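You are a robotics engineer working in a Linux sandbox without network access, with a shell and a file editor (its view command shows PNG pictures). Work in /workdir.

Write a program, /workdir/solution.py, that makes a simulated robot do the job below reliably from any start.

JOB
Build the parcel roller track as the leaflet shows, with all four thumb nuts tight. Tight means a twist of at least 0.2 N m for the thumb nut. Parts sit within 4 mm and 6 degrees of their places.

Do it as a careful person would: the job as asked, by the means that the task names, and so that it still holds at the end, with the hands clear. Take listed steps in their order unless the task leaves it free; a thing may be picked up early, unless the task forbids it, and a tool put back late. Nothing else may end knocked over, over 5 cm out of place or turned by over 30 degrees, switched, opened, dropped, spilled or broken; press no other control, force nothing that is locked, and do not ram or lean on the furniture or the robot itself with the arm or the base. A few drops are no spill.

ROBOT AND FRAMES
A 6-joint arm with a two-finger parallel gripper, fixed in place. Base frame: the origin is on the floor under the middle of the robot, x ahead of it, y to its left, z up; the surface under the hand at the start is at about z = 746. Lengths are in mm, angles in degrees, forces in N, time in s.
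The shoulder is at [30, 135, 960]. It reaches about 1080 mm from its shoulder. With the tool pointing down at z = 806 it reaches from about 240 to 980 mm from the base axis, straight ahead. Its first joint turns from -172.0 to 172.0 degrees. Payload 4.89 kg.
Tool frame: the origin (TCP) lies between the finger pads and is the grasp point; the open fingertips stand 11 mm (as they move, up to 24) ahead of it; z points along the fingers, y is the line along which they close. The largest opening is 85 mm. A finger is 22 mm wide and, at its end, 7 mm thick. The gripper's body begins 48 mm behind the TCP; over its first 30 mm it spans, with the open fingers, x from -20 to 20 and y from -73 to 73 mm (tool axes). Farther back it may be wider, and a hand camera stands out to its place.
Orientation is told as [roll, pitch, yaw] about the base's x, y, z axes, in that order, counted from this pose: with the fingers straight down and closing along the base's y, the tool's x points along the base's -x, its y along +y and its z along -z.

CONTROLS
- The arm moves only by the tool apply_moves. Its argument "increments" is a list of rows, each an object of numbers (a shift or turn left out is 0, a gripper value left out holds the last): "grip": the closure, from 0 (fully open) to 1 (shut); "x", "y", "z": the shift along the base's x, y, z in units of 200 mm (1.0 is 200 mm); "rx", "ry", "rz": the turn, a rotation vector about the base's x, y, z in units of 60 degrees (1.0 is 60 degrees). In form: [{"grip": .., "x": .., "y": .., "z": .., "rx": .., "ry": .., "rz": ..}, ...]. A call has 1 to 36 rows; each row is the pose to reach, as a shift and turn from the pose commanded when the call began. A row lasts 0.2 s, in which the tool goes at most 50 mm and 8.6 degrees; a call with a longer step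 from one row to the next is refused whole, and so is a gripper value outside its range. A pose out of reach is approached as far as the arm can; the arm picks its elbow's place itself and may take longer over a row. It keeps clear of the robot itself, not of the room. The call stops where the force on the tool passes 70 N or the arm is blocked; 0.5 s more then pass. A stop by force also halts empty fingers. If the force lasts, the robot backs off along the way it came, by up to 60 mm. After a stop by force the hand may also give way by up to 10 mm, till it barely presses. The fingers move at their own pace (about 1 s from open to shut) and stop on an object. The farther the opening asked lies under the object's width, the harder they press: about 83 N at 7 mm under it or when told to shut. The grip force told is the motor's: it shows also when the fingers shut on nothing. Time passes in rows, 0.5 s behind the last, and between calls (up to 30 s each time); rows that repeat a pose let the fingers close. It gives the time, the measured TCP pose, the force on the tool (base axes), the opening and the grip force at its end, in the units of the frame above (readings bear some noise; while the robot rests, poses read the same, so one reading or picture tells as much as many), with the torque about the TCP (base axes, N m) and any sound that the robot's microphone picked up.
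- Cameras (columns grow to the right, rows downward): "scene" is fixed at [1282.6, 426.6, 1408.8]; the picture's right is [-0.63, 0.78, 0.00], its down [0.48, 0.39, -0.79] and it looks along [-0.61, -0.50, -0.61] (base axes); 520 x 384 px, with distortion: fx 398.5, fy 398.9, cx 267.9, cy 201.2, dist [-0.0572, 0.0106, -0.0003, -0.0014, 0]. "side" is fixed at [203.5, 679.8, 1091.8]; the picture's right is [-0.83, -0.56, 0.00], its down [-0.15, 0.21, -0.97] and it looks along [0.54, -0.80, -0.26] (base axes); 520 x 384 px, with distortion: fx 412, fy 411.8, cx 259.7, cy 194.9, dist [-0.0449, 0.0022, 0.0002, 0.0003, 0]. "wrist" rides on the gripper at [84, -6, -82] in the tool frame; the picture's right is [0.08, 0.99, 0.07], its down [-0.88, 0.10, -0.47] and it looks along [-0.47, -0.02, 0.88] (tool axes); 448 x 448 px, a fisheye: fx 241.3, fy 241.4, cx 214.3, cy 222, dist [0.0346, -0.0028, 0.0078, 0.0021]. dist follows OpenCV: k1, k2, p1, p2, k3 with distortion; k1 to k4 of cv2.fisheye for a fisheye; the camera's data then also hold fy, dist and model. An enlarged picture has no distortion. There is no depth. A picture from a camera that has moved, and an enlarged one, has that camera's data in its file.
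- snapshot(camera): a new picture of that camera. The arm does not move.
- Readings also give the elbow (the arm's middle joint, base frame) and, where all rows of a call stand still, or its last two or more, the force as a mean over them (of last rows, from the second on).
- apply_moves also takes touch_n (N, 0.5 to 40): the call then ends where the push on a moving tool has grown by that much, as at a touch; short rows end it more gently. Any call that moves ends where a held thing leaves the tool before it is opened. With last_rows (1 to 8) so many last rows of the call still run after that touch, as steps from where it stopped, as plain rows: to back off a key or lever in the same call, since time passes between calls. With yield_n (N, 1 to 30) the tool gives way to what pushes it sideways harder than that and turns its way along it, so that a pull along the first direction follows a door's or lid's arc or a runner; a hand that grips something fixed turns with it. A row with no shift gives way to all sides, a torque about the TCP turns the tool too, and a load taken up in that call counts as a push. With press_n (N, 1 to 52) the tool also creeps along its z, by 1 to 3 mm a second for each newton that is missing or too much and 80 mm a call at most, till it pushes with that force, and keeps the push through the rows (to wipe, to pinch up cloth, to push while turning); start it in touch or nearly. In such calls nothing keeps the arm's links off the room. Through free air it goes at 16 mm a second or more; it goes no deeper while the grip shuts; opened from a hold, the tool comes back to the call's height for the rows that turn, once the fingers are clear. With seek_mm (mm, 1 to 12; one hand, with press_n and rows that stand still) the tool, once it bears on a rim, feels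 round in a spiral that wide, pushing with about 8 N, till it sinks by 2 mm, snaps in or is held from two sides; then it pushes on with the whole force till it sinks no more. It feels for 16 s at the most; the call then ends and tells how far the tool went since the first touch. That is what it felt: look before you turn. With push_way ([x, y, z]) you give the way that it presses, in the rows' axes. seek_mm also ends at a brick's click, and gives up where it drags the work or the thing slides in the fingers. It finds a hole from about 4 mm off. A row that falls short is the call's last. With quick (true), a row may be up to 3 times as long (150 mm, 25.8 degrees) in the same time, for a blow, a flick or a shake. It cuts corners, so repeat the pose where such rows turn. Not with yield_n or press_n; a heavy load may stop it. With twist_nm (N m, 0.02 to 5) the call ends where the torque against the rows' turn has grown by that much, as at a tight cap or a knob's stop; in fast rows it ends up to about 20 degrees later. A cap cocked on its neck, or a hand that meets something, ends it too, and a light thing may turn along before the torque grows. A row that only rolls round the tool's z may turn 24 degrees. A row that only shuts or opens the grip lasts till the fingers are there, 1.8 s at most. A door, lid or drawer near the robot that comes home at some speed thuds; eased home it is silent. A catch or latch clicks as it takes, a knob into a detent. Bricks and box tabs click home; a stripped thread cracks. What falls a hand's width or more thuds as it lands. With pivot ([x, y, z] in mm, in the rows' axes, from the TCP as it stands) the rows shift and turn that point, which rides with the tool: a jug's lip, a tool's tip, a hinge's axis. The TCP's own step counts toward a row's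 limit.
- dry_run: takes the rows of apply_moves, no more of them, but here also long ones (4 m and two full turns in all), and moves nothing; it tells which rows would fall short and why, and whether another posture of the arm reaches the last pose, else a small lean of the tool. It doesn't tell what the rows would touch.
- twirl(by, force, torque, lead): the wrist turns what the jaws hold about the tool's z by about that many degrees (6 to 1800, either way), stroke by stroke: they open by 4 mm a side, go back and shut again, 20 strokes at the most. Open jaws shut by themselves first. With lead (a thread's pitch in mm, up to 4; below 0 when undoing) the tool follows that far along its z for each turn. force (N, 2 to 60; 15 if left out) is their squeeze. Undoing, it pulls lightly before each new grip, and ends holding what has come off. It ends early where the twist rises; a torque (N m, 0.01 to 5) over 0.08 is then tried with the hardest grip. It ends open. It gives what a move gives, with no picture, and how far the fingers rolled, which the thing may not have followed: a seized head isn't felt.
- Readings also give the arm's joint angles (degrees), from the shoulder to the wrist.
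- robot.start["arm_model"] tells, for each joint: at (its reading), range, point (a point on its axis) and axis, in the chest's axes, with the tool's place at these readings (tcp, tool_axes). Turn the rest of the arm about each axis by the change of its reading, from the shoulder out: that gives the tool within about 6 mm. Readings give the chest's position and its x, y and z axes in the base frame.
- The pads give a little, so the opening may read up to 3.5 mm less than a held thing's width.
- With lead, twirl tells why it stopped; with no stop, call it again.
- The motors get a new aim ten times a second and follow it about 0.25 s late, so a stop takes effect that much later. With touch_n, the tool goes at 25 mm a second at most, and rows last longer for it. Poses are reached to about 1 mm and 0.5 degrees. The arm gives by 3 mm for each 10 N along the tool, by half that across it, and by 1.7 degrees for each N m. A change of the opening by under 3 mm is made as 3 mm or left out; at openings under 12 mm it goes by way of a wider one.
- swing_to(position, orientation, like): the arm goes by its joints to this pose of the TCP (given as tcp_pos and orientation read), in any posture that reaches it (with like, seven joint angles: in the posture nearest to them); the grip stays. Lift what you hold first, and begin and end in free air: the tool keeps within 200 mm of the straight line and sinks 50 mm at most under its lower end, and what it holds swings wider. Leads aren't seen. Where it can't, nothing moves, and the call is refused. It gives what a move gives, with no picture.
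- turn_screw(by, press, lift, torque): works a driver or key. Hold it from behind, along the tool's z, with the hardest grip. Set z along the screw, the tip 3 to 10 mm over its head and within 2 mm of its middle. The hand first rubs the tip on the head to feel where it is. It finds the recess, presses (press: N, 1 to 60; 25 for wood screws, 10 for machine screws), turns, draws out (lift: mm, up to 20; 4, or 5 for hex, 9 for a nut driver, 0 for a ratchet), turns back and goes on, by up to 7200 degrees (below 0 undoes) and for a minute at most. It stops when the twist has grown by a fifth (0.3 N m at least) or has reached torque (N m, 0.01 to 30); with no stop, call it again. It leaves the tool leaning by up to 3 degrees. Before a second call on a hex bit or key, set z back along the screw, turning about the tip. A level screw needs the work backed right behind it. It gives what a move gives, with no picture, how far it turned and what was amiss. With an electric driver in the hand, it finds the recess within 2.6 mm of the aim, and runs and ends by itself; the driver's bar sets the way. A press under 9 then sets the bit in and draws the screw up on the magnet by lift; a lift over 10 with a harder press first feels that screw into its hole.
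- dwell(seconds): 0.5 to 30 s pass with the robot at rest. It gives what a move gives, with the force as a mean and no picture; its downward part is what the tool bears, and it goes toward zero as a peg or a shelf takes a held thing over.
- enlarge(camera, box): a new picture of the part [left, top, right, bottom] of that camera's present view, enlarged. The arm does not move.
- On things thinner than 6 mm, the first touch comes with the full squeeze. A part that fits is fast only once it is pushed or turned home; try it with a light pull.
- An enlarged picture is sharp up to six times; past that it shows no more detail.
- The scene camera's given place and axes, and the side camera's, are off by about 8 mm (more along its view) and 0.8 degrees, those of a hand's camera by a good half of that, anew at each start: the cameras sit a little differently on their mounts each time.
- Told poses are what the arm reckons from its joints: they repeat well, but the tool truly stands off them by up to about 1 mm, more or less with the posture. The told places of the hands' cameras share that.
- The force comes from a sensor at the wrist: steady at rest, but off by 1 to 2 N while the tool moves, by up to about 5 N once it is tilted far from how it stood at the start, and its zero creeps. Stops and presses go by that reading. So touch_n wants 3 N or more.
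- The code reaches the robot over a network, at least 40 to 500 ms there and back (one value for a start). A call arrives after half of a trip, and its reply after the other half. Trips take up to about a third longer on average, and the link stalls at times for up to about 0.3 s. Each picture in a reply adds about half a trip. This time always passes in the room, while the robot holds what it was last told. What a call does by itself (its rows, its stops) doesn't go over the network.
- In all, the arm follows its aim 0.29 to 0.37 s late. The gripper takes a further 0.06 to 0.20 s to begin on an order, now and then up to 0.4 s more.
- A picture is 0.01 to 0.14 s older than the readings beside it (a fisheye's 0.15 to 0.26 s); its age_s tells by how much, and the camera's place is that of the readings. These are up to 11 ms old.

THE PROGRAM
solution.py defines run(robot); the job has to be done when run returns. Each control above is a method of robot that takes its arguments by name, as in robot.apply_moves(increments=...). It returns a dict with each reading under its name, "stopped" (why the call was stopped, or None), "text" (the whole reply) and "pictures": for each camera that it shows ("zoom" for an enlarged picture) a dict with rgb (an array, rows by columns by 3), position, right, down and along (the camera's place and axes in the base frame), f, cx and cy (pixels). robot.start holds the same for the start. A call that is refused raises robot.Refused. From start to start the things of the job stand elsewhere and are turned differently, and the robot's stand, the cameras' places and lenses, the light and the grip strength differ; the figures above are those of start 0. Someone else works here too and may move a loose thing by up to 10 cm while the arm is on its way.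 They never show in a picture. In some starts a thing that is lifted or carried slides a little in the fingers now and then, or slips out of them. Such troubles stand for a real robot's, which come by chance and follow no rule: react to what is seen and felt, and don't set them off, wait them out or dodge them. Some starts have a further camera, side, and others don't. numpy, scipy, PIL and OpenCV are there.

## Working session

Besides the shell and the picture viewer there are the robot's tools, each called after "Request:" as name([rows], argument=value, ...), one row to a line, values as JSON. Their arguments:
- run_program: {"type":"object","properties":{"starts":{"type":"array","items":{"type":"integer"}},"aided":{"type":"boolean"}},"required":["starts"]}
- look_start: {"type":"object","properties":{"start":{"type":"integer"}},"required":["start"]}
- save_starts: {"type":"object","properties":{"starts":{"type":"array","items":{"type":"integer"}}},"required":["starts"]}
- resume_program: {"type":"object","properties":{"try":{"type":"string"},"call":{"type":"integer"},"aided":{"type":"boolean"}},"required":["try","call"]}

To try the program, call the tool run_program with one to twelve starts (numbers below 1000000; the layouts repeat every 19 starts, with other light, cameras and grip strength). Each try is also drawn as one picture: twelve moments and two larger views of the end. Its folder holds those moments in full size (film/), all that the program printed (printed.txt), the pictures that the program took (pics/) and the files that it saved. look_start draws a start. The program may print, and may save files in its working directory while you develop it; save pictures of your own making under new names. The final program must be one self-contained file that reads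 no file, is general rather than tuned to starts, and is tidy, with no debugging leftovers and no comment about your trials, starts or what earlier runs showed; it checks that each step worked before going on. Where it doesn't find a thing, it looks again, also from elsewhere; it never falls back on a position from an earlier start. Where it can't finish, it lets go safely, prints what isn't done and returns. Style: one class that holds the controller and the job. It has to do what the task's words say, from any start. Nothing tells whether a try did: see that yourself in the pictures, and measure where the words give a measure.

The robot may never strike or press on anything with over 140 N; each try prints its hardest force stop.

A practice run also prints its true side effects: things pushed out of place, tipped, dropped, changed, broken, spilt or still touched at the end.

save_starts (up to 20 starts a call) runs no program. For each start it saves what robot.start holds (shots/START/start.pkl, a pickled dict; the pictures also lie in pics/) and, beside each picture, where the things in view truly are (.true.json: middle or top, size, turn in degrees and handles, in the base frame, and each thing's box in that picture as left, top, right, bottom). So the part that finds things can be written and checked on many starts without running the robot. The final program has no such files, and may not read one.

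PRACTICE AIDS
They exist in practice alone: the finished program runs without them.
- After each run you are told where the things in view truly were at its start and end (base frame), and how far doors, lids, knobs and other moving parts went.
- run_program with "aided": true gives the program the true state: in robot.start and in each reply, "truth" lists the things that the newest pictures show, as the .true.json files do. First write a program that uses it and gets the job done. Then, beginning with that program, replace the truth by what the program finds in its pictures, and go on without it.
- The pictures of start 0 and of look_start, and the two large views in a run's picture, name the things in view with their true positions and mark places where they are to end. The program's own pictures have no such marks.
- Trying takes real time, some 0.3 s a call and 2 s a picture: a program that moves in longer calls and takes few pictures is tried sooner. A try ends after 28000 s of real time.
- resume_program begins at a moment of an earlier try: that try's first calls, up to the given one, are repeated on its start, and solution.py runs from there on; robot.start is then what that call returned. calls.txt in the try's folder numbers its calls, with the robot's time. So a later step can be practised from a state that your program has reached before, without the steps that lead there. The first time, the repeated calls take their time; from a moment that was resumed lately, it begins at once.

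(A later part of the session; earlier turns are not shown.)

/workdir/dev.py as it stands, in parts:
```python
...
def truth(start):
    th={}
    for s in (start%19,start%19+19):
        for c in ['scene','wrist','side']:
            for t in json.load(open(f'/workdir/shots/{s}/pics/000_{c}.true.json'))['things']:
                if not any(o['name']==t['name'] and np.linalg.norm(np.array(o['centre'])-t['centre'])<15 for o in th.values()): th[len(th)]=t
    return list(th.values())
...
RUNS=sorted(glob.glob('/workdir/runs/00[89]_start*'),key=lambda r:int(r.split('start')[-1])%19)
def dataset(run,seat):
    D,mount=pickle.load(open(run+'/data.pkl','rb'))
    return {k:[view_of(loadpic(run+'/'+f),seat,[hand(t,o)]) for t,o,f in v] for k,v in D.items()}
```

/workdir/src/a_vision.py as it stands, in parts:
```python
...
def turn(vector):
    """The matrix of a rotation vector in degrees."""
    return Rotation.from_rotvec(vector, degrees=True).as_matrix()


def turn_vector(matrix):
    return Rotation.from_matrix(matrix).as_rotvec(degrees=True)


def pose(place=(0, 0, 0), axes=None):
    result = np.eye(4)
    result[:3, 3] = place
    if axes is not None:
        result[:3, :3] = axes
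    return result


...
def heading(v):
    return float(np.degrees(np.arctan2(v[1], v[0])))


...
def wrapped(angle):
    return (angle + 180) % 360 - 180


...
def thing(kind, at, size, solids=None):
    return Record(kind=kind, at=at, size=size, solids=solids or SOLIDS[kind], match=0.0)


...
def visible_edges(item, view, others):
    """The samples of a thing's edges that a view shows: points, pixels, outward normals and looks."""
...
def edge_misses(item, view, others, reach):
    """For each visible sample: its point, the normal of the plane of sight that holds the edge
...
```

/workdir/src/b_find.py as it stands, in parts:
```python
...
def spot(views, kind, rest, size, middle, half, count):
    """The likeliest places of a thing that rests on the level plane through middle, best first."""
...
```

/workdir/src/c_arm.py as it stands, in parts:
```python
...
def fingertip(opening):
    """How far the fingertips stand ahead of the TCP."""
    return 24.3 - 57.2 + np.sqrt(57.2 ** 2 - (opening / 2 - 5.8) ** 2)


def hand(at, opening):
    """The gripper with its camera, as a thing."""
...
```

```bash
cd /workdir && cat src/a_vision.py
```

```text
"""Builds the parcel roller track: rollers, end stop, spacers, guide rails and thumb nuts.

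All things are found with the hand camera, by fitting the edges of their known shapes to enlarged
pictures. The kit's size, the table's height and the camera's seat are measured on the track frame.
Lengths are in mm, angles in degrees and poses are 4 x 4 matrices in the base frame.
"""
from functools import lru_cache
from itertools import product
from types import SimpleNamespace as Record

import cv2
import numpy as np
from scipy.spatial.transform import Rotation

X, Y, Z = np.eye(3)

# The kit at its nominal size. The frame's origin is under its middle, with x toward the end stop.
NOTCHES = [-165.0 + 42 * k for k in range(8)]
STOP_SLOT = 168.0
STUDS = [(u, v) for v in (-80.0, 80.0) for u in (-115.0, 115.0)]
PLATE_TOP, WALL_TOP, STUD_TOP = 8.0, 46.0, 79.2
CUTS = [(u, 4.5, 30.0) for u in NOTCHES] + [(STOP_SLOT, 3.6, 14.0)]  # middle, half width, floor
TEETH = list(zip([-190.0] + [u + w for u, w, _ in CUTS], [u - w for u, w, _ in CUTS] + [190.0]))

# Each solid is (middle, half sizes, axis round which it is a cylinder or None for a box).
ROLLER = [((0, 0, 0), (55, 14, 14), 0), ((0, 0, 0), (57, 11.5, 11.5), 0), ((0, 0, 0), (69, 4, 4), 0)]
SOLIDS = {
    "steel roller": ROLLER,
    "brake roller": ROLLER,
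    "end stop": [((0, 0, 0), (69, 3, 35), None)],
    "spacer": [((0, 0, 0), (9, 9, 24), 2)],
    "guide rail": [((0, 0, 0), (150, 17, 5), None)],
    "thumb nut": [((0, 0, 2.5), (13.75, 13.75, 5.5), 2), ((0, 0, -5.5), (8, 8, 2.5), 2)],
    "stud": [((0, 0, -37), (3, 3, 36), 2)],
    "frame": [((0, 0, 5.5), (189.8, 97.8, 2), None)]
    + [((-13, v, 19), (177, 3, 11), None) for v in (-62, 62)]
    + [(((a + b) / 2, v, 27), ((b - a) / 2 - 1, 3, 19), None) for a, b in TEETH for v in (-62, 62)]
    + [((u, v, 42), (3, 3, 36), 2) for u, v in STUDS],
}

# How the logarithms of red, green and blue change across an edge, going out of a face of that look.
ANY, BRIGHT, DARK, BLUE, YELLOW, RED = range(6)
STEPS = np.array([[0, 0, 0], [-1 / 3] * 3, [1 / 3] * 3, [1, 0, -1], [-0.5, -0.5, 1], [-1, 1, 0]], np.float32)


# ---------------------------------------------------------------- poses

def unit(v):
    return v / (np.linalg.norm(v, axis=-1, keepdims=True) + 1e-12)


def turn(vector):
    """The matrix of a rotation vector in degrees."""
    return Rotation.from_rotvec(vector, degrees=True).as_matrix()


def turn_vector(matrix):
    return Rotation.from_matrix(matrix).as_rotvec(degrees=True)


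def pose(place=(0, 0, 0), axes=None):
    result = np.eye(4)
    result[:3, 3] = place
    if axes is not None:
        result[:3, :3] = axes
    return result


def shifted(at, shift):
    return pose(at[:3, 3] + shift, at[:3, :3])


def carry(at, points):
    """Points given in the frame of a pose, in the frame that the pose is given in."""
    return np.asarray(points, float) @ at[:3, :3].T + at[:3, 3]


def within(at, points):
    """The reverse of carry."""
    return (np.asarray(points, float) - at[:3, 3]) @ at[:3, :3]


def heading(v):
    return float(np.degrees(np.arctan2(v[1], v[0])))


def angle_between(a, b):
    return float(np.degrees(np.arccos(np.clip(unit(a) @ unit(b), -1, 1))))


def wrapped(angle):
    return (angle + 180) % 360 - 180


# ---------------------------------------------------------------- shapes

def thing(kind, at, size, solids=None):
    return Record(kind=kind, at=at, size=size, solids=solids or SOLIDS[kind], match=0.0)


def distance_to(item, points):
    """How far points lie outside a thing (below 0: inside)."""
    local = within(item.at, points) / item.size
    least = np.full(local.shape[:-1], np.inf)
    for middle, half, axis in item.solids:
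        over = np.abs(local - middle) - half
        if axis is not None:
            across = np.linalg.norm(np.delete(local - middle, axis, -1), axis=-1)
            over = np.stack([over[..., axis], across - half[axis - 1]], -1)
        least = np.minimum(least, np.linalg.norm(np.maximum(over, 0), axis=-1) + np.minimum(over.max(-1), 0))
    return least * item.size


def hidden_by(item, points, eye):
    """Which points a thing hides from the eye."""
    local = within(item.at, points) / item.size
    ray = within(item.at, eye) / item.size - local + 1e-9
    hidden = np.zeros(len(local), bool)
    for middle, half, axis in item.solids:
        start, half = local - middle, np.array(half) - 0.3
        a, b = (-half - start) / ray, (half - start) / ray
        enter, leave = np.minimum(a, b).max(1), np.maximum(a, b).min(1)
        if axis is not None:
            s, r = np.delete(start, axis, 1), np.delete(ray, axis, 1)
            rr = (r * r).sum(1)
            nearest = -(s * r).sum(1) / rr
            spread = np.sqrt(np.maximum(nearest ** 2 - ((s * s).sum(1) - half[axis - 1] ** 2) / rr, 0))
            enter, leave = np.maximum(enter, nearest - spread), np.minimum(leave, nearest + spread)
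        hidden |= np.maximum(enter, 0) < np.minimum(leave, 1)
    return hidden


def line_edge(a, b, out, look, step):
    """Samples of a straight edge; each row holds point, tangent, outward direction and look."""
    a, b = np.asarray(a, float), np.asarray(b, float)
    n = max(1, round(np.linalg.norm(b - a) / step))
    points = a + np.outer((np.arange(n) + 0.5) / n, b - a)
    return np.hstack([points, np.tile([*unit(b - a), *out, look], (n, 1))])


def ring_edge(middle, axis, radius, look, n, eye=None):
    """Samples of the rim of a face that looks along axis; given the eye, only its part in the outline."""
    angles = np.arange(n) * 2 * np.pi / n
    out = np.outer(np.cos(angles), Y) + np.outer(np.sin(angles), np.cross(axis, Y))
    points = middle + radius * out
    rows = np.column_stack([points, np.cross(axis, out), out, np.full(n, look)])
    if eye is None:
        return rows
    rows[:, 6:9] += axis
    return rows[(((eye - points) * out).sum(1) > 0) != ((eye - points) @ axis > 0)]


def flank_edges(a, b, radius, eye, look, step):
    """The two lines in the outline of a cylinder from a to b."""
    axis = unit(b - a)
    toward = eye - a - (eye - a) @ axis * axis
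    if np.linalg.norm(toward) < 1.5 * radius:
        return []
    near = radius / np.linalg.norm(toward)
    outs = [near * unit(toward) + side * np.sqrt(1 - near ** 2) * np.cross(axis, unit(toward)) for side in (-1, 1)]
    return [line_edge(a + radius * out, b + radius * out, out, look, step) for out in outs]


def box_edges(middle, half, eye, look, step, creases=True):
    rows = []
    for (i, j, k), si, sj in product(((0, 1, 2), (1, 2, 0), (2, 0, 1)), (-1, 1), (-1, 1)):
        a, b, along = si * np.eye(3)[i], sj * np.eye(3)[j], np.eye(3)[k] * (half[k] - 1)
        centre = np.asarray(middle) + a * half[i] + b * half[j]
        facing = int((eye - centre) @ a > 0) + int((eye - centre) @ b > 0)
        if facing == 1 or facing == 2 and creases:
            rows.append(line_edge(centre - along, centre + along, a + b, look if facing == 1 else ANY,
                                  min(step, half[k] / 3)))
    return rows


def stud_edges(top, eye):
    return flank_edges(top - 11.5 * Z, top - 1.5 * Z, 3.0, eye, ANY, 1) + [ring_edge(top, Z, 2.0, ANY, 20)]


@lru_cache(maxsize=1)
def wall_edges():
    rows = []
    for (a, b), v in product(TEETH, (-62, 62)):
        rows += [line_edge((a + 4, v + s, WALL_TOP), (b - 4, v + s, WALL_TOP), s * Y, ANY, 6) for s in (-3, 3)]
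    for (u, half, _), v, side in product(CUTS, (-62, 62), (-1, 1)):
        lip = u + side * (half + 2)
        rows.append(line_edge((lip, v - 2.4, WALL_TOP), (lip, v + 2.4, WALL_TOP), X, ANY, 1.6))
    return rows


def edges_of(kind, eye):
    """The edges that a thing shows to an eye, both in the thing's own frame."""
    if kind == "frame":
        rows = box_edges(*SOLIDS[kind][0][:2], eye, BLUE, 5, creases=False) + wall_edges()
        for u, v in STUDS:
            rows += stud_edges(np.array([u, v, STUD_TOP]), eye)
    elif kind == "stud":
        rows = stud_edges(0 * Z, eye)
    elif kind == "end stop":
        rows = box_edges(*SOLIDS[kind][0][:2], eye, RED, 4)
    elif kind == "guide rail":
        up = Z * np.sign(eye[2])
        rows = box_edges(*SOLIDS[kind][0][:2], eye, YELLOW, 6)
        rows += [ring_edge(u * X + 5 * up, up, 4.0, DARK, 20) for u in (-115, 115)]
    elif kind == "spacer":
        up = Z if eye[2] > 0 else -Z
        rows = flank_edges(-23 * Z, 23 * Z, 9.0, eye, ANY, 3)
        rows += [ring_edge(24 * up, up, 9.0, ANY, 40), ring_edge(24 * up, up, 3.5, DARK, 20),
                 ring_edge(-24 * up, -up, 9.0, ANY, 24, eye)]
    elif kind == "thumb nut":
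        rows = flank_edges(-2 * Z, 7 * Z, 13.75, eye, ANY, 3)
        if eye[2] > 0:
            rows += [ring_edge(8 * Z, Z, 13.75, ANY, 48), ring_edge(8 * Z, Z, 3.2, DARK, 24),
                     ring_edge(-3 * Z, -Z, 13.75, ANY, 24, eye)]
        else:
            rows += [ring_edge(-3 * Z, -Z, 13.75, ANY, 48), ring_edge(-8 * Z, -Z, 3.2, DARK, 24),
                     ring_edge(-8 * Z, -Z, 8.0, ANY, 24), ring_edge(8 * Z, Z, 13.75, ANY, 24, eye)]
    else:
        rows = flank_edges(-53 * X, 53 * X, 14.0, eye, ANY, 4)
        for end in (-X, X):
            rows += flank_edges(59 * end, 68 * end, 4.0, eye, ANY, 2)
            rows += [ring_edge(55 * end, end, 13.0, ANY, 24), ring_edge(57 * end, end, 11.5, ANY, 24, eye),
                     ring_edge(68.7 * end, end, 3.6, ANY, 12, eye)]
    return np.vstack(rows)


# ---------------------------------------------------------------- pictures

def camera_pose(picture):
    axes = np.column_stack([picture["right"], picture["down"], picture["along"]])
    return pose(picture["position"], Rotation.from_matrix(axes).as_matrix())


def view_of(picture, seat, hand=()):
    """An enlarged picture made ready for measuring. seat.error corrects the camera's told pose."""
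    rgb = cv2.GaussianBlur(np.asarray(picture["rgb"], np.float32), (0, 0), 0.8)
    return Record(rgb=rgb, told=camera_pose(picture), seat=seat, hand=list(hand),
                  f=picture["f"], centre=np.array([picture["cx"], picture["cy"]]))


def eye_of(view):
    return view.told @ view.seat.error


def project(view, points):
    local = within(eye_of(view), points)
    return view.centre + view.f * local[..., :2] / np.maximum(local[..., 2:], 1.0)


def in_picture(view, pixels, margin=2):
    return ((pixels >= margin) & (pixels < np.array(view.rgb.shape[1::-1]) - 1 - margin)).all(-1)


def colours_at(view, pixels):
    return cv2.remap(view.rgb, pixels.astype(np.float32), None, cv2.INTER_LINEAR, borderMode=cv2.BORDER_REPLICATE)


def logs(rgb):
    return np.log(rgb + 8)


def strength(change, looks):
    """How well changes of log colour suit edges of the given looks."""
    return np.where(looks == ANY, np.sqrt((change ** 2).mean(-1)), (change * STEPS[looks]).sum(-1))


def visible_edges(item, view, others):
    """The samples of a thing's edges that a view shows: points, pixels, outward normals and looks."""
    eye = eye_of(view)[:3, 3]
    rows = edges_of(item.kind, within(item.at, eye) / item.size)
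    points = carry(item.at, rows[:, :3] * item.size)
    keep = in_picture(view, project(view, points), 4)
    for other in [item, *others, *view.hand]:
        if keep.any():
            keep[keep] = ~hidden_by(other, points[keep], eye)
    rows, points = rows[keep], points[keep]
    pixels = project(view, points)
    along, out = (project(view, points + 0.1 * rows[:, k:k + 3] @ item.at[:3, :3].T) - pixels for k in (3, 6))
    normals = unit(along[:, ::-1] * [1, -1])
    normals[(normals * out).sum(1) < 0] *= -1
    return points, pixels, normals, rows[:, 9].astype(int)


def find_edges(view, pixels, normals, looks, reach):
    """How many pixels along its normal each sample's edge lies (nan: none within reach)."""
    n = int(min(reach.max(), 60)) + 4
    steps = np.arange(-n, n + 1)
    across = pixels[:, None] + steps[:, None] * normals[:, None]
    along = (normals[:, ::-1] * [1, -1])[:, None]
    profile = np.mean([colours_at(view, across + k * along) for k in (-1.2, 0, 1.2)], 0)
    power = strength(np.gradient(logs(profile), axis=1), looks[:, None])
    peak = (power >= np.roll(power, 1, 1)) & (power > np.roll(power, -1, 1)) & (power > 0.014)
    worth = np.sqrt(np.clip(power, 0, 0.12)) * np.exp(-(steps / reach[:, None]) ** 2)
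    worth *= peak & (np.abs(steps) <= np.minimum(reach[:, None] + 0.5, n - 4))
    best, each = np.clip(worth.argmax(1), 3, 2 * n - 3), np.arange(len(pixels))
    # The logarithm pulls an edge to its dark side, so its exact place is taken from the plain colours.
    slope = np.linalg.norm(np.gradient(profile, axis=1), axis=2)
    best += np.argmax([slope[each, best + k] for k in (-1, 0, 1)], 0) - 1
    a, b, c = (slope[each, best + k] for k in (-1, 0, 1))
    exact = steps[best] + np.clip(0.5 * (c - a) / np.maximum(2 * b - a - c, 1e-6), -0.5, 0.5)
    return np.where(worth.max(1) > 0, exact, np.nan)


def edge_misses(item, view, others, reach):
    """For each visible sample: its point, the normal of the plane of sight that holds the edge
    found for it, its distance from that plane and the size of a pixel there."""
    points, pixels, normals, looks = visible_edges(item, view, others)
    if not len(points):
        return points, points, np.zeros(0), np.zeros(0)
    eye = eye_of(view)
    planes = np.column_stack([normals, -(normals * (pixels - view.centre)).sum(1) / view.f])
    grain = within(eye, points)[:, 2] / view.f / np.linalg.norm(planes, axis=1)
    offsets = find_edges(view, pixels, normals, looks, np.maximum(reach / grain, 2.0))
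    return points, unit(planes) @ eye[:3, :3].T, -offsets * grain, grain


def fit(item, views, slack, reaches=(3, 1.5, 0.8, 0.5), others=(), axes=np.eye(3), calibrate=False):
    """Moves a thing till its edges lie on those in the views; item.match tells the share that do.

    slack is how far it is expected to be off: three shifts and three turns about axes. With
    calibrate, its size and the camera's seat are fitted too.
    """
    seat = views[0].seat
    prior = 1 / np.array([*slack[:3], *np.radians(slack[3:]), 0.05, 5, 5, 5, 0.01, 0.01, 0.01])[:13 if calibrate else 6]
    gone = np.zeros(len(prior))
    if calibrate:
        gone[7:] = [*seat.error[:3, 3], *np.radians(turn_vector(seat.error[:3, :3]))]
    item.match, item.seen = 0.0, 0
    for reach in reaches:
        rows, misses, grains = [], [], []
        for view in views:
            points, planes, miss, grain = edge_misses(item, view, others, reach)
            arm, eye = points - item.at[:3, 3], eye_of(view)
            rows.append(np.column_stack([
                planes @ axes, np.cross(arm, planes) @ axes, (planes * arm).sum(1),
                -planes @ eye[:3, :3], np.cross(planes, points - eye[:3, 3]) @ eye[:3, :3]])[:, :len(prior)])
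            misses.append(miss)
            grains.append(grain)
        rows, miss, grain = np.vstack(rows), np.concatenate(misses), np.concatenate(grains)
        found = np.isfinite(miss)
        if found.sum() < 10:
            item.match = 0.0
            return item
        rows, miss, noise = rows[found], miss[found], np.hypot(0.4 * grain[found], 0.12)
        step = np.zeros(len(prior))
        for width in (1, 0.6, 0.35, 0.2):
            weight = 0.25 / noise ** 2 / (1 + ((miss + rows @ step) / np.maximum(width * reach, noise)) ** 2) ** 2
            step = -np.linalg.solve(rows.T * weight @ rows + np.diag(prior ** 2),
                                    rows.T * weight @ miss + prior ** 2 * gone)
        gone += step
        item.at = pose(item.at[:3, 3] + axes @ step[:3], turn(np.degrees(axes @ step[3:6])) @ item.at[:3, :3])
        if calibrate:
            item.size *= 1 + step[6]
            seat.error = seat.error @ pose(step[7:10], turn(np.degrees(step[10:])))
        item.match, item.seen = (np.abs(miss + rows @ step) < 2.5 * noise).sum() / len(found), len(found)
    return item


def plan_of(views, middle, half, grain, axes=np.eye(3)):
    """The views laid on a square of the plane through middle: colours, where they hold, and the points."""
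    ticks = np.arange(-half, half, grain)
    points = middle + ticks[None, :, None] * axes[:, 0] + ticks[:, None, None] * axes[:, 1]
    total, weights = np.zeros(points.shape, np.float32), np.zeros(points.shape[:2], np.float32)
    for view in views:
        pixels = project(view, points)
        weight = np.clip(np.minimum(pixels, np.array(view.rgb.shape[1::-1]) - 1 - pixels).min(-1), 0, 30)
        total += colours_at(view, pixels) * weight[..., None]
        weights += weight
    return total / np.maximum(weights, 1e-6)[..., None], weights > 0, points
```

```bash
cd /workdir && cat src/b_find.py src/c_arm.py src/d_job.py dev.py t4.py collect.py
```

```text
# ---------------------------------------------------------------- finding things

UPRIGHT, ON_SIDE, OVER = np.eye(3), turn(90 * X), turn(180 * X)
# How a thing can rest: its axes, its origin's height, the height of its clearest edges over the
# origin, and the turn about the vertical after which it looks the same (0: any turn).
RESTS = {
    "frame": [(UPRIGHT, 0, 7, 180)],
    "steel roller": [(UPRIGHT, 14, 0, 180)],
    "brake roller": [(UPRIGHT, 14, 0, 180)],
    "end stop": [(UPRIGHT, 35, 35, 180), (ON_SIDE, 3, 3, 180)],
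    "spacer": [(UPRIGHT, 24, 24, 0), (ON_SIDE, 9, 0, 180)],
    "guide rail": [(UPRIGHT, 5, 5, 180)],
    "thumb nut": [(UPRIGHT, 8, 8, 0)],
}


def spot(views, kind, rest, size, middle, half, count):
    """The likeliest places of a thing that rests on the level plane through middle, best first."""
    axes, height, level, period = rest
    rows = edges_of(kind, axes.T @ (2000 * Z))
    rows = rows[~hidden_by(thing(kind, np.eye(4), 1.0), rows[:, :3], axes.T @ (2000 * Z))]
    rows = rows[np.abs(rows[:, :3] @ axes[2] - level) < 15]
    rows = rows[np.unique(np.linspace(0, len(rows) - 1, 72).astype(int))]
    points, along, out = (rows[:, k:k + 3] @ axes[:2].T for k in (0, 3, 6))
    normals = along[:, ::-1] * [1, -1]
    normals[(normals * out).sum(1) < 0] *= -1
    facing, looks = np.arctan2(normals[:, 1], normals[:, 0]), rows[:, 9].astype(int)
    radius = np.linalg.norm(points, axis=1).max() * size
    grain = max(0.6, radius / 45)
    colours, valid, places = plan_of(views, middle + (height + level) * size * Z, half, grain / 2)
    colours, valid, places = logs(cv2.GaussianBlur(colours, (0, 0), 1.0))[::2, ::2], valid[::2, ::2], places[::2, ::2]
    valid = cv2.erode(valid.astype(np.uint8), np.ones((7, 7), np.uint8))
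    down, right = np.gradient(colours, axis=(0, 1))
    pad, n = int(radius / grain) + 2, len(colours)

    @lru_cache(maxsize=None)
    def response(look, sector):
        c, s = np.float32([np.cos(sector * np.pi / 12), np.sin(sector * np.pi / 12)])
        power = strength(c * right + s * down, look) - np.abs(strength(c * down - s * right, look))
        power = np.maximum(power - 0.004, 0) * valid
        power = (power / (power + 0.025)).astype(np.float32)
        return np.pad(0.7 * cv2.dilate(power, np.ones((3, 3), np.uint8)) + 0.3 * power, pad)

    best, best_yaw = np.zeros((n, n), np.float32), np.zeros((n, n))
    for yaw in np.arange(0, max(period, 1), np.degrees(2.2 * grain / radius)):
        offsets = np.round(points @ turn(yaw * Z)[:2, :2].T * size / grain).astype(int) + pad
        sectors = np.round((facing + np.radians(yaw)) * 12 / np.pi).astype(int) % np.where(looks == ANY, 12, 24)
        score = np.zeros((n, n), np.float32)
        for (i, j), look, sector in zip(offsets, looks, sectors):
            score += response(look, sector)[j:j + n, i:i + n]
        best_yaw[score > best] = yaw
        best = np.maximum(best, score)
    found = []
    for _ in range(count):
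        j, i = np.unravel_index(best.argmax(), best.shape)
        if best[j, i] < 0.22 * len(points):
            break
        found.append(thing(kind, pose(places[j, i] - level * size * Z, turn(best_yaw[j, i] * Z) @ axes), size))
        found[-1].score = best[j, i] / len(points)
        cv2.circle(best, (int(i), int(j)), 12, 0, -1)
    return found


# ---------------------------------------------------------------- arm and hand

WIDEST = 85.0
FINGERS_DOWN = np.diag([-1.0, 1.0, -1.0])


def tool_axes(yaw, pitch=0.0, roll=0.0):
    return Rotation.from_euler("xyz", [roll, pitch, yaw], degrees=True).as_matrix() @ FINGERS_DOWN


def fingertip(opening):
    """How far the fingertips stand ahead of the TCP."""
    return 24.3 - 57.2 + np.sqrt(57.2 ** 2 - (opening / 2 - 5.8) ** 2)


def hand(at, opening):
    """The gripper with its camera, as a thing."""
    tip, gap = fingertip(opening), opening / 2
    solids = [((0, 0, -63), (20, 73, 15), None), ((0, 0, -190), (48, 48, 112), 2), ((88, 0, -102), (24, 26, 17), None)]
    for side in (-1, 1):
        solids += [((0, side * (gap + 3.7), tip - 19), (11.5, 3.7, 19), None),
                   ((0, side * (gap + 7), tip - 28), (11.5, 7, 12), None),
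                   ((0, side * (gap + 16), (tip - 84) / 2), (19, 16, (tip + 12) / 2), None)]
    return thing("hand", at, 1.0, solids)


def arm_pose(model, joints):
    """The tool's pose in the chest's frame at these joint angles, and its Jacobian (per degree)."""
    chain, points, axes = np.eye(4), [], []
    for angle, point, axis in zip(joints - model["at"], np.array(model["point"]), np.array(model["axis"])):
        points.append(carry(chain, point))
        axes.append(chain[:3, :3] @ axis)
        spin = turn(angle * axis)
        chain = chain @ pose(point - spin @ point, spin)
    tool = chain @ pose(model["tcp"], np.array(model["tool_axes"]).T)
    return tool, np.vstack([np.radians(np.cross(axes, tool[:3, 3] - np.array(points))).T, np.array(axes).T])


def arm_joints(model, goal):
    """Joint angles, elbow up, for a pose in the chest's frame; None where it is out of reach."""
    joints = np.array(model["at"], float)
    joints[0] += heading(goal[:3, 3]) - heading(model["tcp"])
    tool, _ = arm_pose(model, joints)
    joints[-1] += heading(tool[:3, :3].T @ goal[:3, 0])
    for _ in range(30):
        tool, jacobian = arm_pose(model, joints)
        miss = np.r_[goal[:3, 3] - tool[:3, 3], turn_vector(goal[:3, :3] @ tool[:3, :3].T)]
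        if np.abs(miss).max() < 0.2:
            joints[-1] = wrapped(joints[-1])
            return joints
        step = jacobian.T @ np.linalg.solve(jacobian @ jacobian.T + 0.02 * np.eye(6), miss)
        joints += step * min(1, 20 / np.abs(step).max())
    return None


class TrackBuilder:
    def __init__(self, robot):
        self.robot = robot
        start = robot.start
        self.model = start["arm_model"]
        self.chest = pose(start["chest position"], np.array(start["chest axes"]).T)
        self.take(start)
        self.aim = self.tool
        self.lens = start["pictures"]["wrist"]
        self.mount = np.linalg.inv(self.tool) @ camera_pose(self.lens)
        self.seat = Record(error=np.eye(4))
        self.table = 750.0
        self.size = 1.0

    def take(self, reply):
        self.reply = reply
        self.tool = pose(reply["tcp_pos"], tool_axes(*reply["orientation"][::-1]))
        self.opening = reply["gripper_width"]
        return reply

    def joints_for(self, goal, bend=14):
        joints = arm_joints(self.model, np.linalg.inv(self.chest) @ goal)
        if joints is None or joints[3] < bend:
            return None
        low, high = np.array(self.model["range"]).T
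        return joints if ((joints > low + 6) & (joints < high - 6))[high > low].all() else None

    def steps_between(self, start, goal, speed):
        twist = wrapped(heading(goal[:3, 1]) - heading(start[:3, 1]))
        if abs(twist) > 20 or np.linalg.norm(goal[:2, 3] - start[:2, 3]) > 100:
            a, b = (arm_joints(self.model, np.linalg.inv(self.chest) @ end) for end in (start, goal))
            if a is not None and b is not None:
                twist += 360 * round((b[0] - b[-1] - a[0] + a[-1] - twist) / 360)
        tilt = turn_vector(turn(-twist * Z) @ goal[:3, :3] @ start[:3, :3].T)
        shift = goal[:3, 3] - start[:3, 3]
        n = int(np.ceil(max(np.linalg.norm(shift) / (0.2 * speed), (abs(twist) + np.linalg.norm(tilt)) / 8.2, 1e-6)))
        return [pose(start[:3, 3] + k * shift, turn(k * twist * Z) @ turn(k * tilt) @ start[:3, :3])
                for k in np.arange(1, n + 1) / n]

    def send(self, steps, opening=None, **options):
        for first in range(0, len(steps), 36):
            rows = []
            for step in steps[first:first + 36]:
                change = [*(step[:3, 3] - self.aim[:3, 3]) / 200, *turn_vector(step[:3, :3] @ self.aim[:3, :3].T) / 60]
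                rows.append(dict(zip(("x", "y", "z", "rx", "ry", "rz"), map(float, change))))
                if opening is not None:
                    rows[-1]["grip"] = float(np.clip(1 - opening / WIDEST, 0, 1))
            self.take(self.robot.apply_moves(increments=rows, **options))
            self.aim = step
            if self.reply["stopped"] or "press_n" in options:
                self.aim = self.tool
                return False
        return True

    def move(self, *goals, speed=240, opening=None, rest=2, **options):
        steps = [self.aim]
        for goal in goals:
            steps += self.steps_between(steps[-1], goal, speed)
        return self.send(steps[1:] + steps[-1:] * rest, opening, **options)

    def camera(self, tool=None):
        return (self.tool if tool is None else tool) @ self.mount @ self.seat.error

    def zoom(self, point, half):
        """An enlarged view from the hand camera of what lies within about half of a point."""
        local = within(self.camera(), point)
        rim = (local[:2] + half * np.array([[-1, 0], [1, 0], [0, -1], [0, 1]])) / max(local[2], 20)
        lens = self.lens
        matrix = np.array([[lens["f"], 0, lens["cx"]], [0, lens["fy"], lens["cy"]], [0, 0, 1]])
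        pixels = cv2.fisheye.distortPoints(rim[None], matrix, np.array(lens["dist"], float))[0]
        side = np.clip(np.ptp(pixels, axis=0).max() / 2, 24, 175)
        middle = np.clip((pixels.min(0) + pixels.max(0)) / 2, side, np.array(lens["rgb"].shape[1::-1]) - 1 - side)
        box = [int(round(edge)) for edge in (*(middle - side), *(middle + side))]
        picture = self.robot.enlarge(camera="wrist", box=box)["pictures"]["zoom"]
        return view_of(picture, self.seat, [hand(self.tool, self.opening)])

    def viewpoint(self, point, distance, yaw=None, pitch=0.0, roll=0.0):
        """A reachable tool pose from which the camera sees a point clear of the fingers: from straight
        above with pitch and roll at 0, else from as near to that as the arm gets."""
        outward = unit(np.array([point[0], point[1], 0]))
        for slant, swivel in product((0, 8, 16, 24, 32, 40, -12, -24), (0, 25, -25)):
            axes = (turn(slant * np.cross(outward, Z))
                    @ tool_axes((heading(point) if yaw is None else yaw) + swivel, 8 + pitch, roll))
            goal = pose(point - axes @ (self.mount[:3, 3] + distance * turn(-8 * Y) @ Z), axes)
            if self.joints_for(goal, 24) is not None:
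                return goal
        return None
import json,glob,sys,time
import numpy as np,cv2
np.set_printoptions(precision=2,suppress=True,linewidth=170)
for f in sorted(glob.glob('/workdir/src/[a-y]_*.py')): exec(compile(open(f).read(),f,'exec'))
def loadpic(f):
    j=json.load(open(f[:-4]+'.json')); j['rgb']=cv2.imread(f)[:,:,::-1]; return j
def overlay(view,items,others=(),sc=2,reach=0.5):
    im=cv2.resize((255*(np.clip(view.rgb,0,255)/255)**0.75).astype(np.uint8)[:,:,::-1],None,fx=sc,fy=sc,interpolation=cv2.INTER_CUBIC)
    for it in items:
        P,_,m,g=edge_misses(it,view,[o for o in others if o is not it],reach)
        for u,mm,gg in zip(project(view,P),m,g):
            ok=abs(mm)<2.5*np.hypot(.4*gg,.12)
            cv2.circle(im,tuple(int(round(x)) for x in (u+.5)*sc-.5),1,(0,255,0) if ok else (0,0,255),-1)
    return im
def sheet(ims,cols,name='/workdir/pics/m.png'):
    h=max(i.shape[0] for i in ims);w=max(i.shape[1] for i in ims); rows=(len(ims)+cols-1)//cols
    M=np.zeros((rows*h,cols*w,3),np.uint8)
    for k,i in enumerate(ims): M[k//cols*h:k//cols*h+i.shape[0],k%cols*w:k%cols*w+i.shape[1]]=i
    cv2.imwrite(name,M)
def truth(start):
    th={}
    for s in (start%19,start%19+19):
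        for c in ['scene','wrist','side']:
            for t in json.load(open(f'/workdir/shots/{s}/pics/000_{c}.true.json'))['things']:
                if not any(o['name']==t['name'] and np.linalg.norm(np.array(o['centre'])-t['centre'])<15 for o in th.values()): th[len(th)]=t
    return list(th.values())
import pickle
RUNS=sorted(glob.glob('/workdir/runs/00[89]_start*'),key=lambda r:int(r.split('start')[-1])%19)
def dataset(run,seat):
    D,mount=pickle.load(open(run+'/data.pkl','rb'))
    return {k:[view_of(loadpic(run+'/'+f),seat,[hand(t,o)]) for t,o,f in v] for k,v in D.items()}
from dev import *
out={}
for r in RUNS:
    s=int(r.split('start')[-1]); T=[t for t in truth(s) if t['name']=='track frame'][0]
    seat=Record(error=np.eye(4)); D=dataset(r,seat); t=time.time()
    C=[c for size in (0.92,0.98,1.04) for c in spot(D['over'],'frame',RESTS['frame'][0],size,np.array([660,-40,750.]),480,1)]
    c=max(C,key=lambda c:c.score)
    H=[]
    for flip in (0,180):
        f=thing('frame',c.at@pose(axes=turn(flip*Z)),c.size)
        fit(f,D['over'],(20,20,40,.01,.01,10),(12,8,4,2)); H.append(f)
    o=[round(f.match,2) for f in H]
    for f in H:
        seat.error=np.eye(4)
        fit(f,D['over']+D['cal'][:2],(20,20,40,.01,.01,10),(12,8,5,3,2,1),calibrate=True); f.err=seat.error
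    f=max(H,key=lambda f:f.match); seat.error=f.err; o+=[round(f.match,2) for f in H]
    fit(f,D['cal'],(20,20,40,.01,.01,10),(10,7,5,3,2,1,.6,.5,.5),calibrate=True)
    print(s,round(float(c.score),2),np.array(o),f.at[:3,3]-[*T['centre'][:2],T['foot_top_z'][0]],round(wrapped(heading(f.at[:3,0])-T['yaw']),1),round(f.size*380-T['size'][0],1),round(f.match,2),seat.error[:3,3],turn_vector(seat.error[:3,:3]),round(time.time()-t,1))
    dev_=[]
    for k in range(6):
        g=fit(thing('frame',f.at,f.size),D['cal'][2*k:2*k+2],(5,5,5,.01,.01,2),(1,.5,.5)); dev_.append(g.at[:3,3]-f.at[:3,3])
    print('      per view max',np.abs(dev_).max(0))
    out[r]=(f,seat.error)
pickle.dump(out,open('cal.pkl','wb'))
import sys,pickle,os; sys.path.insert(0,'/workdir')
from dev import *
def run(robot):
    b=TrackBuilder(robot); D={}; T=truth(int(os.getcwd().split('start')[-1]))
    def z(tag,p,h):
        v=b.zoom(np.array(p,float),h); D.setdefault(tag,[]).append((b.tool,b.opening,sorted(glob.glob('pics/*_zoom.png'))[-1]))
    fr=[t for t in T if t['name']=='track frame'][0]
    go=lambda g: b.move(g,rest=3)
    P=np.array([660,-40,750.]); go(b.viewpoint(P,430)); z('over',P,310)
    F=pose([*fr['centre'][:2],fr['foot_top_z'][0]],turn(fr['yaw']*Z)); yaw=wrapped(2*(fr['yaw']+90))/2
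    if F[1,0]>0: F=F@pose(axes=turn(180*Z))
    az=heading(F[:3,3]); A=pose(F[:3,3],turn(az*Z))
    go(b.viewpoint(carry(A,[220,0,80]),380,az,-32)); z('leaf',carry(A,[220,0,80]),260); z('leaf',carry(A,[200,-120,50]),110)
    for u,d,y,p,r in ((0,400,0,-22,0),(-100,210,0,15,0),(-60,260,-90,0,0),(0,300,0,0,25),(100,210,0,0,-22),(60,260,90,0,0)):
        go(b.viewpoint(carry(F,[u,0,40]),d,yaw+y,p,r))
        if abs(u)<80:
            for k in (-100,100): z('cal',carry(F,[k+u/2,0,40]),110)
        else:
            for k in (-60,60): z('cal',carry(F,[u*1.2,k,40]),70)
    for tag,a,names in (('rollers',28,('steel roller',)),('parts',-29,('spacer','guide rail','end stop'))):
        P=turn(a*Z)@carry(A,[50,0,0]); go(b.viewpoint(P,420)); z(tag+'_wide',P,290)
        P=np.mean([np.mean([t['centre'] for t in T if t['name']==n],0) for n in names],0); P[2]=F[2,3]
        go(b.viewpoint(P,360,az))
        for a,c in product((-110,110),repeat=2): z(tag,P+A[:3,:3]@[a,c,0],115)
    pickle.dump((D,b.mount),open('data.pkl','wb'))
```

```bash
cd /workdir && cat > t5.py <<'E'
from dev import *
for r in RUNS:
    s=int(r.split('start')[-1])
    if s not in (1,4,10): continue
    T=[t for t in truth(s) if t['name']=='track frame'][0]
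    seat=Record(error=np.eye(4)); D=dataset(r,seat); t=time.time()
    C=[c for size in (0.92,0.98,1.04) for c in spot(D['over'],'frame',RESTS['frame'][0],size,np.array([660,-40,750.]),480,1)]
    c=max(C,key=lambda c:c.score)
    H=[]
    for flip in (0,180):
        f=thing('frame',c.at@pose(axes=turn(flip*Z)),c.size)
        fit(f,D['over'],(20,20,40,.01,.01,10),(12,8,4,2)); H.append(f)
    f=max(H,key=lambda f:f.match)
    print(s,[h.match for h in H],c.size,T['size'][0]/380)
    for reach in (10,7,5,3,2,1,.6,.5,.5):
        fit(f,D['cal'],(20,20,40,.01,.01,10),(reach,),calibrate=True)
        print(reach,f.at[:3,3]-[*T['centre'][:2],T['foot_top_z'][0]],round(f.size*380-T['size'][0],1),round(f.match,2),f.seen,seat.error[:3,3],turn_vector(seat.error[:3,:3]))
E
python t5.py
```

```text
1 [np.float64(0.8507936507936508), np.float64(0.9682539682539683)] 0.98 0.968421052631579
10 [ 0.07 -1.4  -0.98] 0.3 0.46 3190 [-0.35  0.47 -5.6 ] [0.14 0.47 0.1 ]
7 [ 0.07 -1.4  -0.98] 0.3 0.0 0 [-0.35  0.47 -5.6 ] [0.14 0.47 0.1 ]
5 [ 0.07 -1.4  -0.98] 0.3 0.0 0 [-0.35  0.47 -5.6 ] [0.14 0.47 0.1 ]
3 [ 0.07 -1.4  -0.98] 0.3 0.0 0 [-0.35  0.47 -5.6 ] [0.14 0.47 0.1 ]
2 [ 0.07 -1.4  -0.98] 0.3 0.0 0 [-0.35  0.47 -5.6 ] [0.14 0.47 0.1 ]
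1 [ 0.07 -1.4  -0.98] 0.3 0.0 0 [-0.35  0.47 -5.6 ] [0.14 0.47 0.1 ]
0.6 [ 0.07 -1.4  -0.98] 0.3 0.0 0 [-0.35  0.47 -5.6 ] [0.14 0.47 0.1 ]
0.5 [ 0.07 -1.4  -0.98] 0.3 0.0 0 [-0.35  0.47 -5.6 ] [0.14 0.47 0.1 ]
0.5 [ 0.07 -1.4  -0.98] 0.3 0.0 0 [-0.35  0.47 -5.6 ] [0.14 0.47 0.1 ]
4 [np.float64(0.724960254372019), np.float64(0.8781645569620253)] 0.92 0.9578947368421052
10 [-5.56 -6.7   5.99] -2.7 0.13 3150 [ 2.22  0.42 -0.87] [-0.12 -0.46 -0.81]
7 [-3.61 -4.87  1.08] 0.4 0.28 3158 [-0.93 -0.23  1.02] [-0.26 -0.14 -0.29]
5 [-1.99 -3.72  0.24] -0.4 0.52 3194 [-5.15 -0.26  4.03] [-0.31  0.42  0.18]
3 [-1.49 -3.12  0.12] 0.2 0.62 3201 [-6.03  0.04  4.38] [-0.31  0.6   0.29]
2 [-1.23 -2.8   0.16] 0.6 0.67 3197 [-5.97  0.2   4.14] [-0.33  0.62  0.32]
1 [-0.92 -2.49  0.19] 0.6 0.68 3197 [-5.56  0.33  4.19] [-0.35  0.6   0.35]
0.6 [-0.68 -2.27  0.16] 0.5 0.7 3196 [-5.2   0.45  4.31] [-0.36  0.57  0.37]
0.5 [-0.48 -2.1   0.1 ] 0.5 0.71 3196 [-4.95  0.56  4.46] [-0.37  0.56  0.37]
0.5 [-0.31 -1.97  0.04] 0.4 0.72 3198 [-4.78  0.6   4.64] [-0.38  0.56  0.37]
10 [np.float64(0.8105095541401274), np.float64(0.9411764705882353)] 0.98 0.95
10 [ 0.77 -2.12 -2.18] 1.2 0.24 3197 [ 1.72  2.76 -4.54] [0.21 0.36 0.24]
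7 [ 0.77 -2.12 -2.18] 1.2 0.0 0 [ 1.72  2.76 -4.54] [0.21 0.36 0.24]
5 [ 0.77 -2.12 -2.18] 1.2 0.0 0 [ 1.72  2.76 -4.54] [0.21 0.36 0.24]
3 [ 0.77 -2.12 -2.18] 1.2 0.0 0 [ 1.72  2.76 -4.54] [0.21 0.36 0.24]
2 [ 0.77 -2.12 -2.18] 1.2 0.0 0 [ 1.72  2.76 -4.54] [0.21 0.36 0.24]
1 [ 0.77 -2.12 -2.18] 1.2 0.0 0 [ 1.72  2.76 -4.54] [0.21 0.36 0.24]
0.6 [ 0.77 -2.12 -2.18] 1.2 0.0 0 [ 1.72  2.76 -4.54] [0.21 0.36 0.24]
0.5 [ 0.77 -2.12 -2.18] 1.2 0.0 0 [ 1.72  2.76 -4.54] [0.21 0.36 0.24]
0.5 [ 0.77 -2.12 -2.18] 1.2 0.0 0 [ 1.72  2.76 -4.54] [0.21 0.36 0.24]
```

```bash
cd /workdir && cat >> t5.py <<'E'
    for v in D['cal'][:3]:
        P,px,n,l=visible_edges(f,v,()); print(len(P))
        P,pl,m,g=edge_misses(f,v,(),3); print(np.isfinite(m).sum(), g[:3], f.at, seat.error)
    break
E
python t5.py | tail -40
```

```text
1 [np.float64(0.8507936507936508), np.float64(0.9682539682539683)] 0.98 0.968421052631579
10 [ 0.07 -1.4  -0.98] 0.3 0.46 3190 [-0.35  0.47 -5.6 ] [0.14 0.47 0.1 ]
7 [ 0.07 -1.4  -0.98] 0.3 0.0 0 [-0.35  0.47 -5.6 ] [0.14 0.47 0.1 ]
5 [ 0.07 -1.4  -0.98] 0.3 0.0 0 [-0.35  0.47 -5.6 ] [0.14 0.47 0.1 ]
3 [ 0.07 -1.4  -0.98] 0.3 0.0 0 [-0.35  0.47 -5.6 ] [0.14 0.47 0.1 ]
2 [ 0.07 -1.4  -0.98] 0.3 0.0 0 [-0.35  0.47 -5.6 ] [0.14 0.47 0.1 ]
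1 [ 0.07 -1.4  -0.98] 0.3 0.0 0 [-0.35  0.47 -5.6 ] [0.14 0.47 0.1 ]
0.6 [ 0.07 -1.4  -0.98] 0.3 0.0 0 [-0.35  0.47 -5.6 ] [0.14 0.47 0.1 ]
0.5 [ 0.07 -1.4  -0.98] 0.3 0.0 0 [-0.35  0.47 -5.6 ] [0.14 0.47 0.1 ]
0.5 [ 0.07 -1.4  -0.98] 0.3 0.0 0 [-0.35  0.47 -5.6 ] [0.14 0.47 0.1 ]
0
0 [] [[  -0.12    0.99    0.    620.07]
 [  -0.99   -0.12   -0.   -102.4 ]
 [  -0.     -0.      1.    749.02]
 [   0.      0.      0.      1.  ]] [[ 1.   -0.    0.01 -0.35]
 [ 0.    1.   -0.    0.47]
 [-0.01  0.    1.   -5.6 ]
 [ 0.    0.    0.    1.  ]]
0
0 [] [[  -0.12    0.99    0.    620.07]
 [  -0.99   -0.12   -0.   -102.4 ]
 [  -0.     -0.      1.    749.02]
 [   0.      0.      0.      1.  ]] [[ 1.   -0.    0.01 -0.35]
 [ 0.    1.   -0.    0.47]
 [-0.01  0.    1.   -5.6 ]
 [ 0.    0.    0.    1.  ]]
0
0 [] [[  -0.12    0.99    0.    620.07]
 [  -0.99   -0.12   -0.   -102.4 ]
 [  -0.     -0.      1.    749.02]
 [   0.      0.      0.      1.  ]] [[ 1.   -0.    0.01 -0.35]
 [ 0.    1.   -0.    0.47]
 [-0.01  0.    1.   -5.6 ]
 [ 0.    0.    0.    1.  ]]
```

```bash
cd /workdir && python - <<'E'
import re
s=open('src/c_arm.py').read()
s=s.replace('''def hand(at, opening):
    """The gripper with its camera, as a thing."""
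    tip, gap = fingertip(opening), opening / 2
    solids = [((0, 0, -63), (20, 73, 15), None), ((0, 0, -190), (48, 48, 112), 2), ((88, 0, -102), (24, 26, 17), None)]
''','''def hand(at, opening):
    """The gripper as a thing."""
    tip, gap = fingertip(opening), opening / 2
    solids = [((0, 0, -63), (20, 73, 15), None), ((0, 0, -190), (48, 48, 112), 2)]
''').replace('FINGERS_DOWN = np.diag([-1.0, 1.0, -1.0])','FINGERS_DOWN = np.diag([-1.0, 1.0, -1.0])\nCAMERA_HOUSING = ((88, 0, -102), (24, 26, 17), None)')
open('src/c_arm.py','w').write(s)
E
cat > t4.py <<'E'
from dev import *
out={}
for r in RUNS:
    s=int(r.split('start')[-1]); T=[t for t in truth(s) if t['name']=='track frame'][0]
    seat=Record(error=np.eye(4)); D=dataset(r,seat); t=time.time()
    C=[c for size in (0.92,0.98,1.04) for c in spot(D['over'],'frame',RESTS['frame'][0],size,np.array([660,-40,750.]),480,1)]
    c=max(C,key=lambda c:c.score)
    H=[]
    for flip in (0,180):
        f=thing('frame',c.at@pose(axes=turn(flip*Z)),c.size)
        fit(f,D['over'],(20,20,40,.01,.01,10),(12,8,4,2)); H.append(f)
    o=[round(f.match,2) for f in H]
    f=max(H,key=lambda f:f.match)
    fit(f,D['cal'],(20,20,40,.01,.01,10),(12,10,8,6,5,4,3,2,1.5,1,.6,.5,.5),calibrate=True)
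    print(s,round(float(c.score),2),np.array(o),f.at[:3,3]-[*T['centre'][:2],T['foot_top_z'][0]],round(wrapped(heading(f.at[:3,0])-T['yaw']),1),round(f.size*380-T['size'][0],1),round(f.match,2),seat.error[:3,3],turn_vector(seat.error[:3,:3]),round(time.time()-t,1),end=' ')
    dev_=[]
    for k in range(6):
        g=fit(thing('frame',f.at,f.size),D['cal'][2*k:2*k+2],(5,5,5,.01,.01,2),(1,.5,.5)); dev_.append(g.at[:3,3]-f.at[:3,3])
    print(np.abs(dev_).max(0))
    out[r]=(f,seat.error)
pickle.dump(out,open('cal.pkl','wb'))
E
python t4.py
```

```text
0 0.84 [0.95 0.82] [ 0.65 -0.74  0.17] 0.4 0.3 0.95 [1.9  1.53 8.39] [ 0.7   0.06 -0.39] 1.2 [0.32 0.12 0.14]
1 0.83 [0.85 0.97] [-0.93 -0.01  0.42] -0.1 -0.6 0.96 [ 0.6  -1.57 -6.47] [-0.05  0.52  0.03] 1.1 [0.34 0.21 0.38]
2 0.84 [0.78 0.91] [ 1.1  -0.2  -0.11] -0.2 0.4 0.94 [ 2.06 -5.36  2.78] [0.15 0.51 0.11] 1.1 [0.2  0.21 0.33]
22 0.81 [0.71 0.84] [0.35 0.82 0.02] 0.3 -0.1 0.96 [-0.86 -3.47  2.49] [ 0.14  0.45 -0.37] 1.1 [0.13 0.17 0.21]
4 0.83 [0.72 0.88] [ 0.93 -1.06 -0.06] 0.6 -0.9 0.92 [-3.61  1.22  6.05] [-0.4   0.58  0.34] 1.1 [0.26 0.25 0.97]
5 0.77 [0.84 0.97] [-0.41 -0.23 -0.03] 0.2 0.1 0.95 [-1.17  2.15 -8.85] [0.23 0.13 0.4 ] 1.1 [0.23 0.07 0.26]
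6 0.8 [0.79 0.91] [ 0.44  0.22 -0.21] 0.3 0.2 0.97 [-3.74 -0.8  -1.29] [ 0.14  0.16 -0.21] 1.1 [0.19 0.15 0.14]
7 0.81 [0.77 0.89] [-0.66 -0.29 -0.19] 0.3 -0.2 0.94 [ 1.46 -1.03  1.06] [-0.36  0.51 -0.13] 1.1 [0.11 0.19 0.27]
8 0.82 [0.84 0.97] [ 0.43  0.2  -0.68] 0.4 0.4 0.97 [-1.28  0.78  3.35] [-0.39  0.01 -0.09] 1.1 [0.06 0.14 0.18]
28 0.81 [0.79 0.92] [ 0.25 -0.39  0.38] -0.4 -0.6 0.96 [ 0.05 -2.83  3.19] [-0.02  0.04 -0.16] 1.1 [0.08 0.11 0.19]
10 0.81 [0.81 0.94] [ 0.05  0.09 -0.08] 0.0 0.1 0.96 [ 5.04  1.9  -4.05] [0.25 0.2  0.31] 1.1 [0.06 0.08 0.32]
11 0.75 [0.85 0.95] [ 0.37  0.3  -0.62] 0.3 0.2 0.97 [ 0.07 -5.11  5.81] [0.65 0.01 0.33] 1.0 [0.14 0.2  0.24]
12 0.83 [0.82 0.94] [0.66 0.09 0.18] -0.5 0.4 0.95 [1.76 0.62 0.32] [-0.07 -0.08  0.39] 1.1 [0.16 0.27 0.19]
13 0.83 [0.7  0.92] [0.75 0.2  0.31] -0.5 -0.0 0.94 [ 0.9  -1.51  0.64] [ 0.32  0.15 -0.32] 1.1 [0.06 0.12 0.18]
14 0.79 [0.84 0.96] [ 0.1  -0.67  0.09] 0.4 0.2 0.92 [ 1.01 -3.42  2.39] [ 0.11 -0.04  0.27] 1.1 [0.36 0.21 0.38]
15 0.81 [0.86 0.97] [ 1.29 -0.17 -0.22] 0.6 0.3 0.93 [1.73 4.55 3.49] [ 0.8   0.26 -0.03] 1.1 [0.26 0.2  0.31]
16 0.82 [0.83 0.95] [ 0.51  0.17 -0.45] -0.5 0.0 0.96 [5.28 1.72 3.3 ] [-0.12  0.19  0.2 ] 1.1 [0.3  0.16 0.28]
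17 0.75 [0.79 0.9 ] [-0.36 -0.24 -0.34] -0.1 -0.4 0.95 [-0.28 -3.66  1.65] [-0.21  0.43  0.28] 1.1 [0.16 0.15 0.48]
37 0.69 [0.7  0.93] [-0.58  1.63 -0.47] 0.5 0.3 0.95 [ 1.38  6.38 -3.56] [ 0.04 -0.5   0.35] 1.1 [0.28 0.24 0.49]
```

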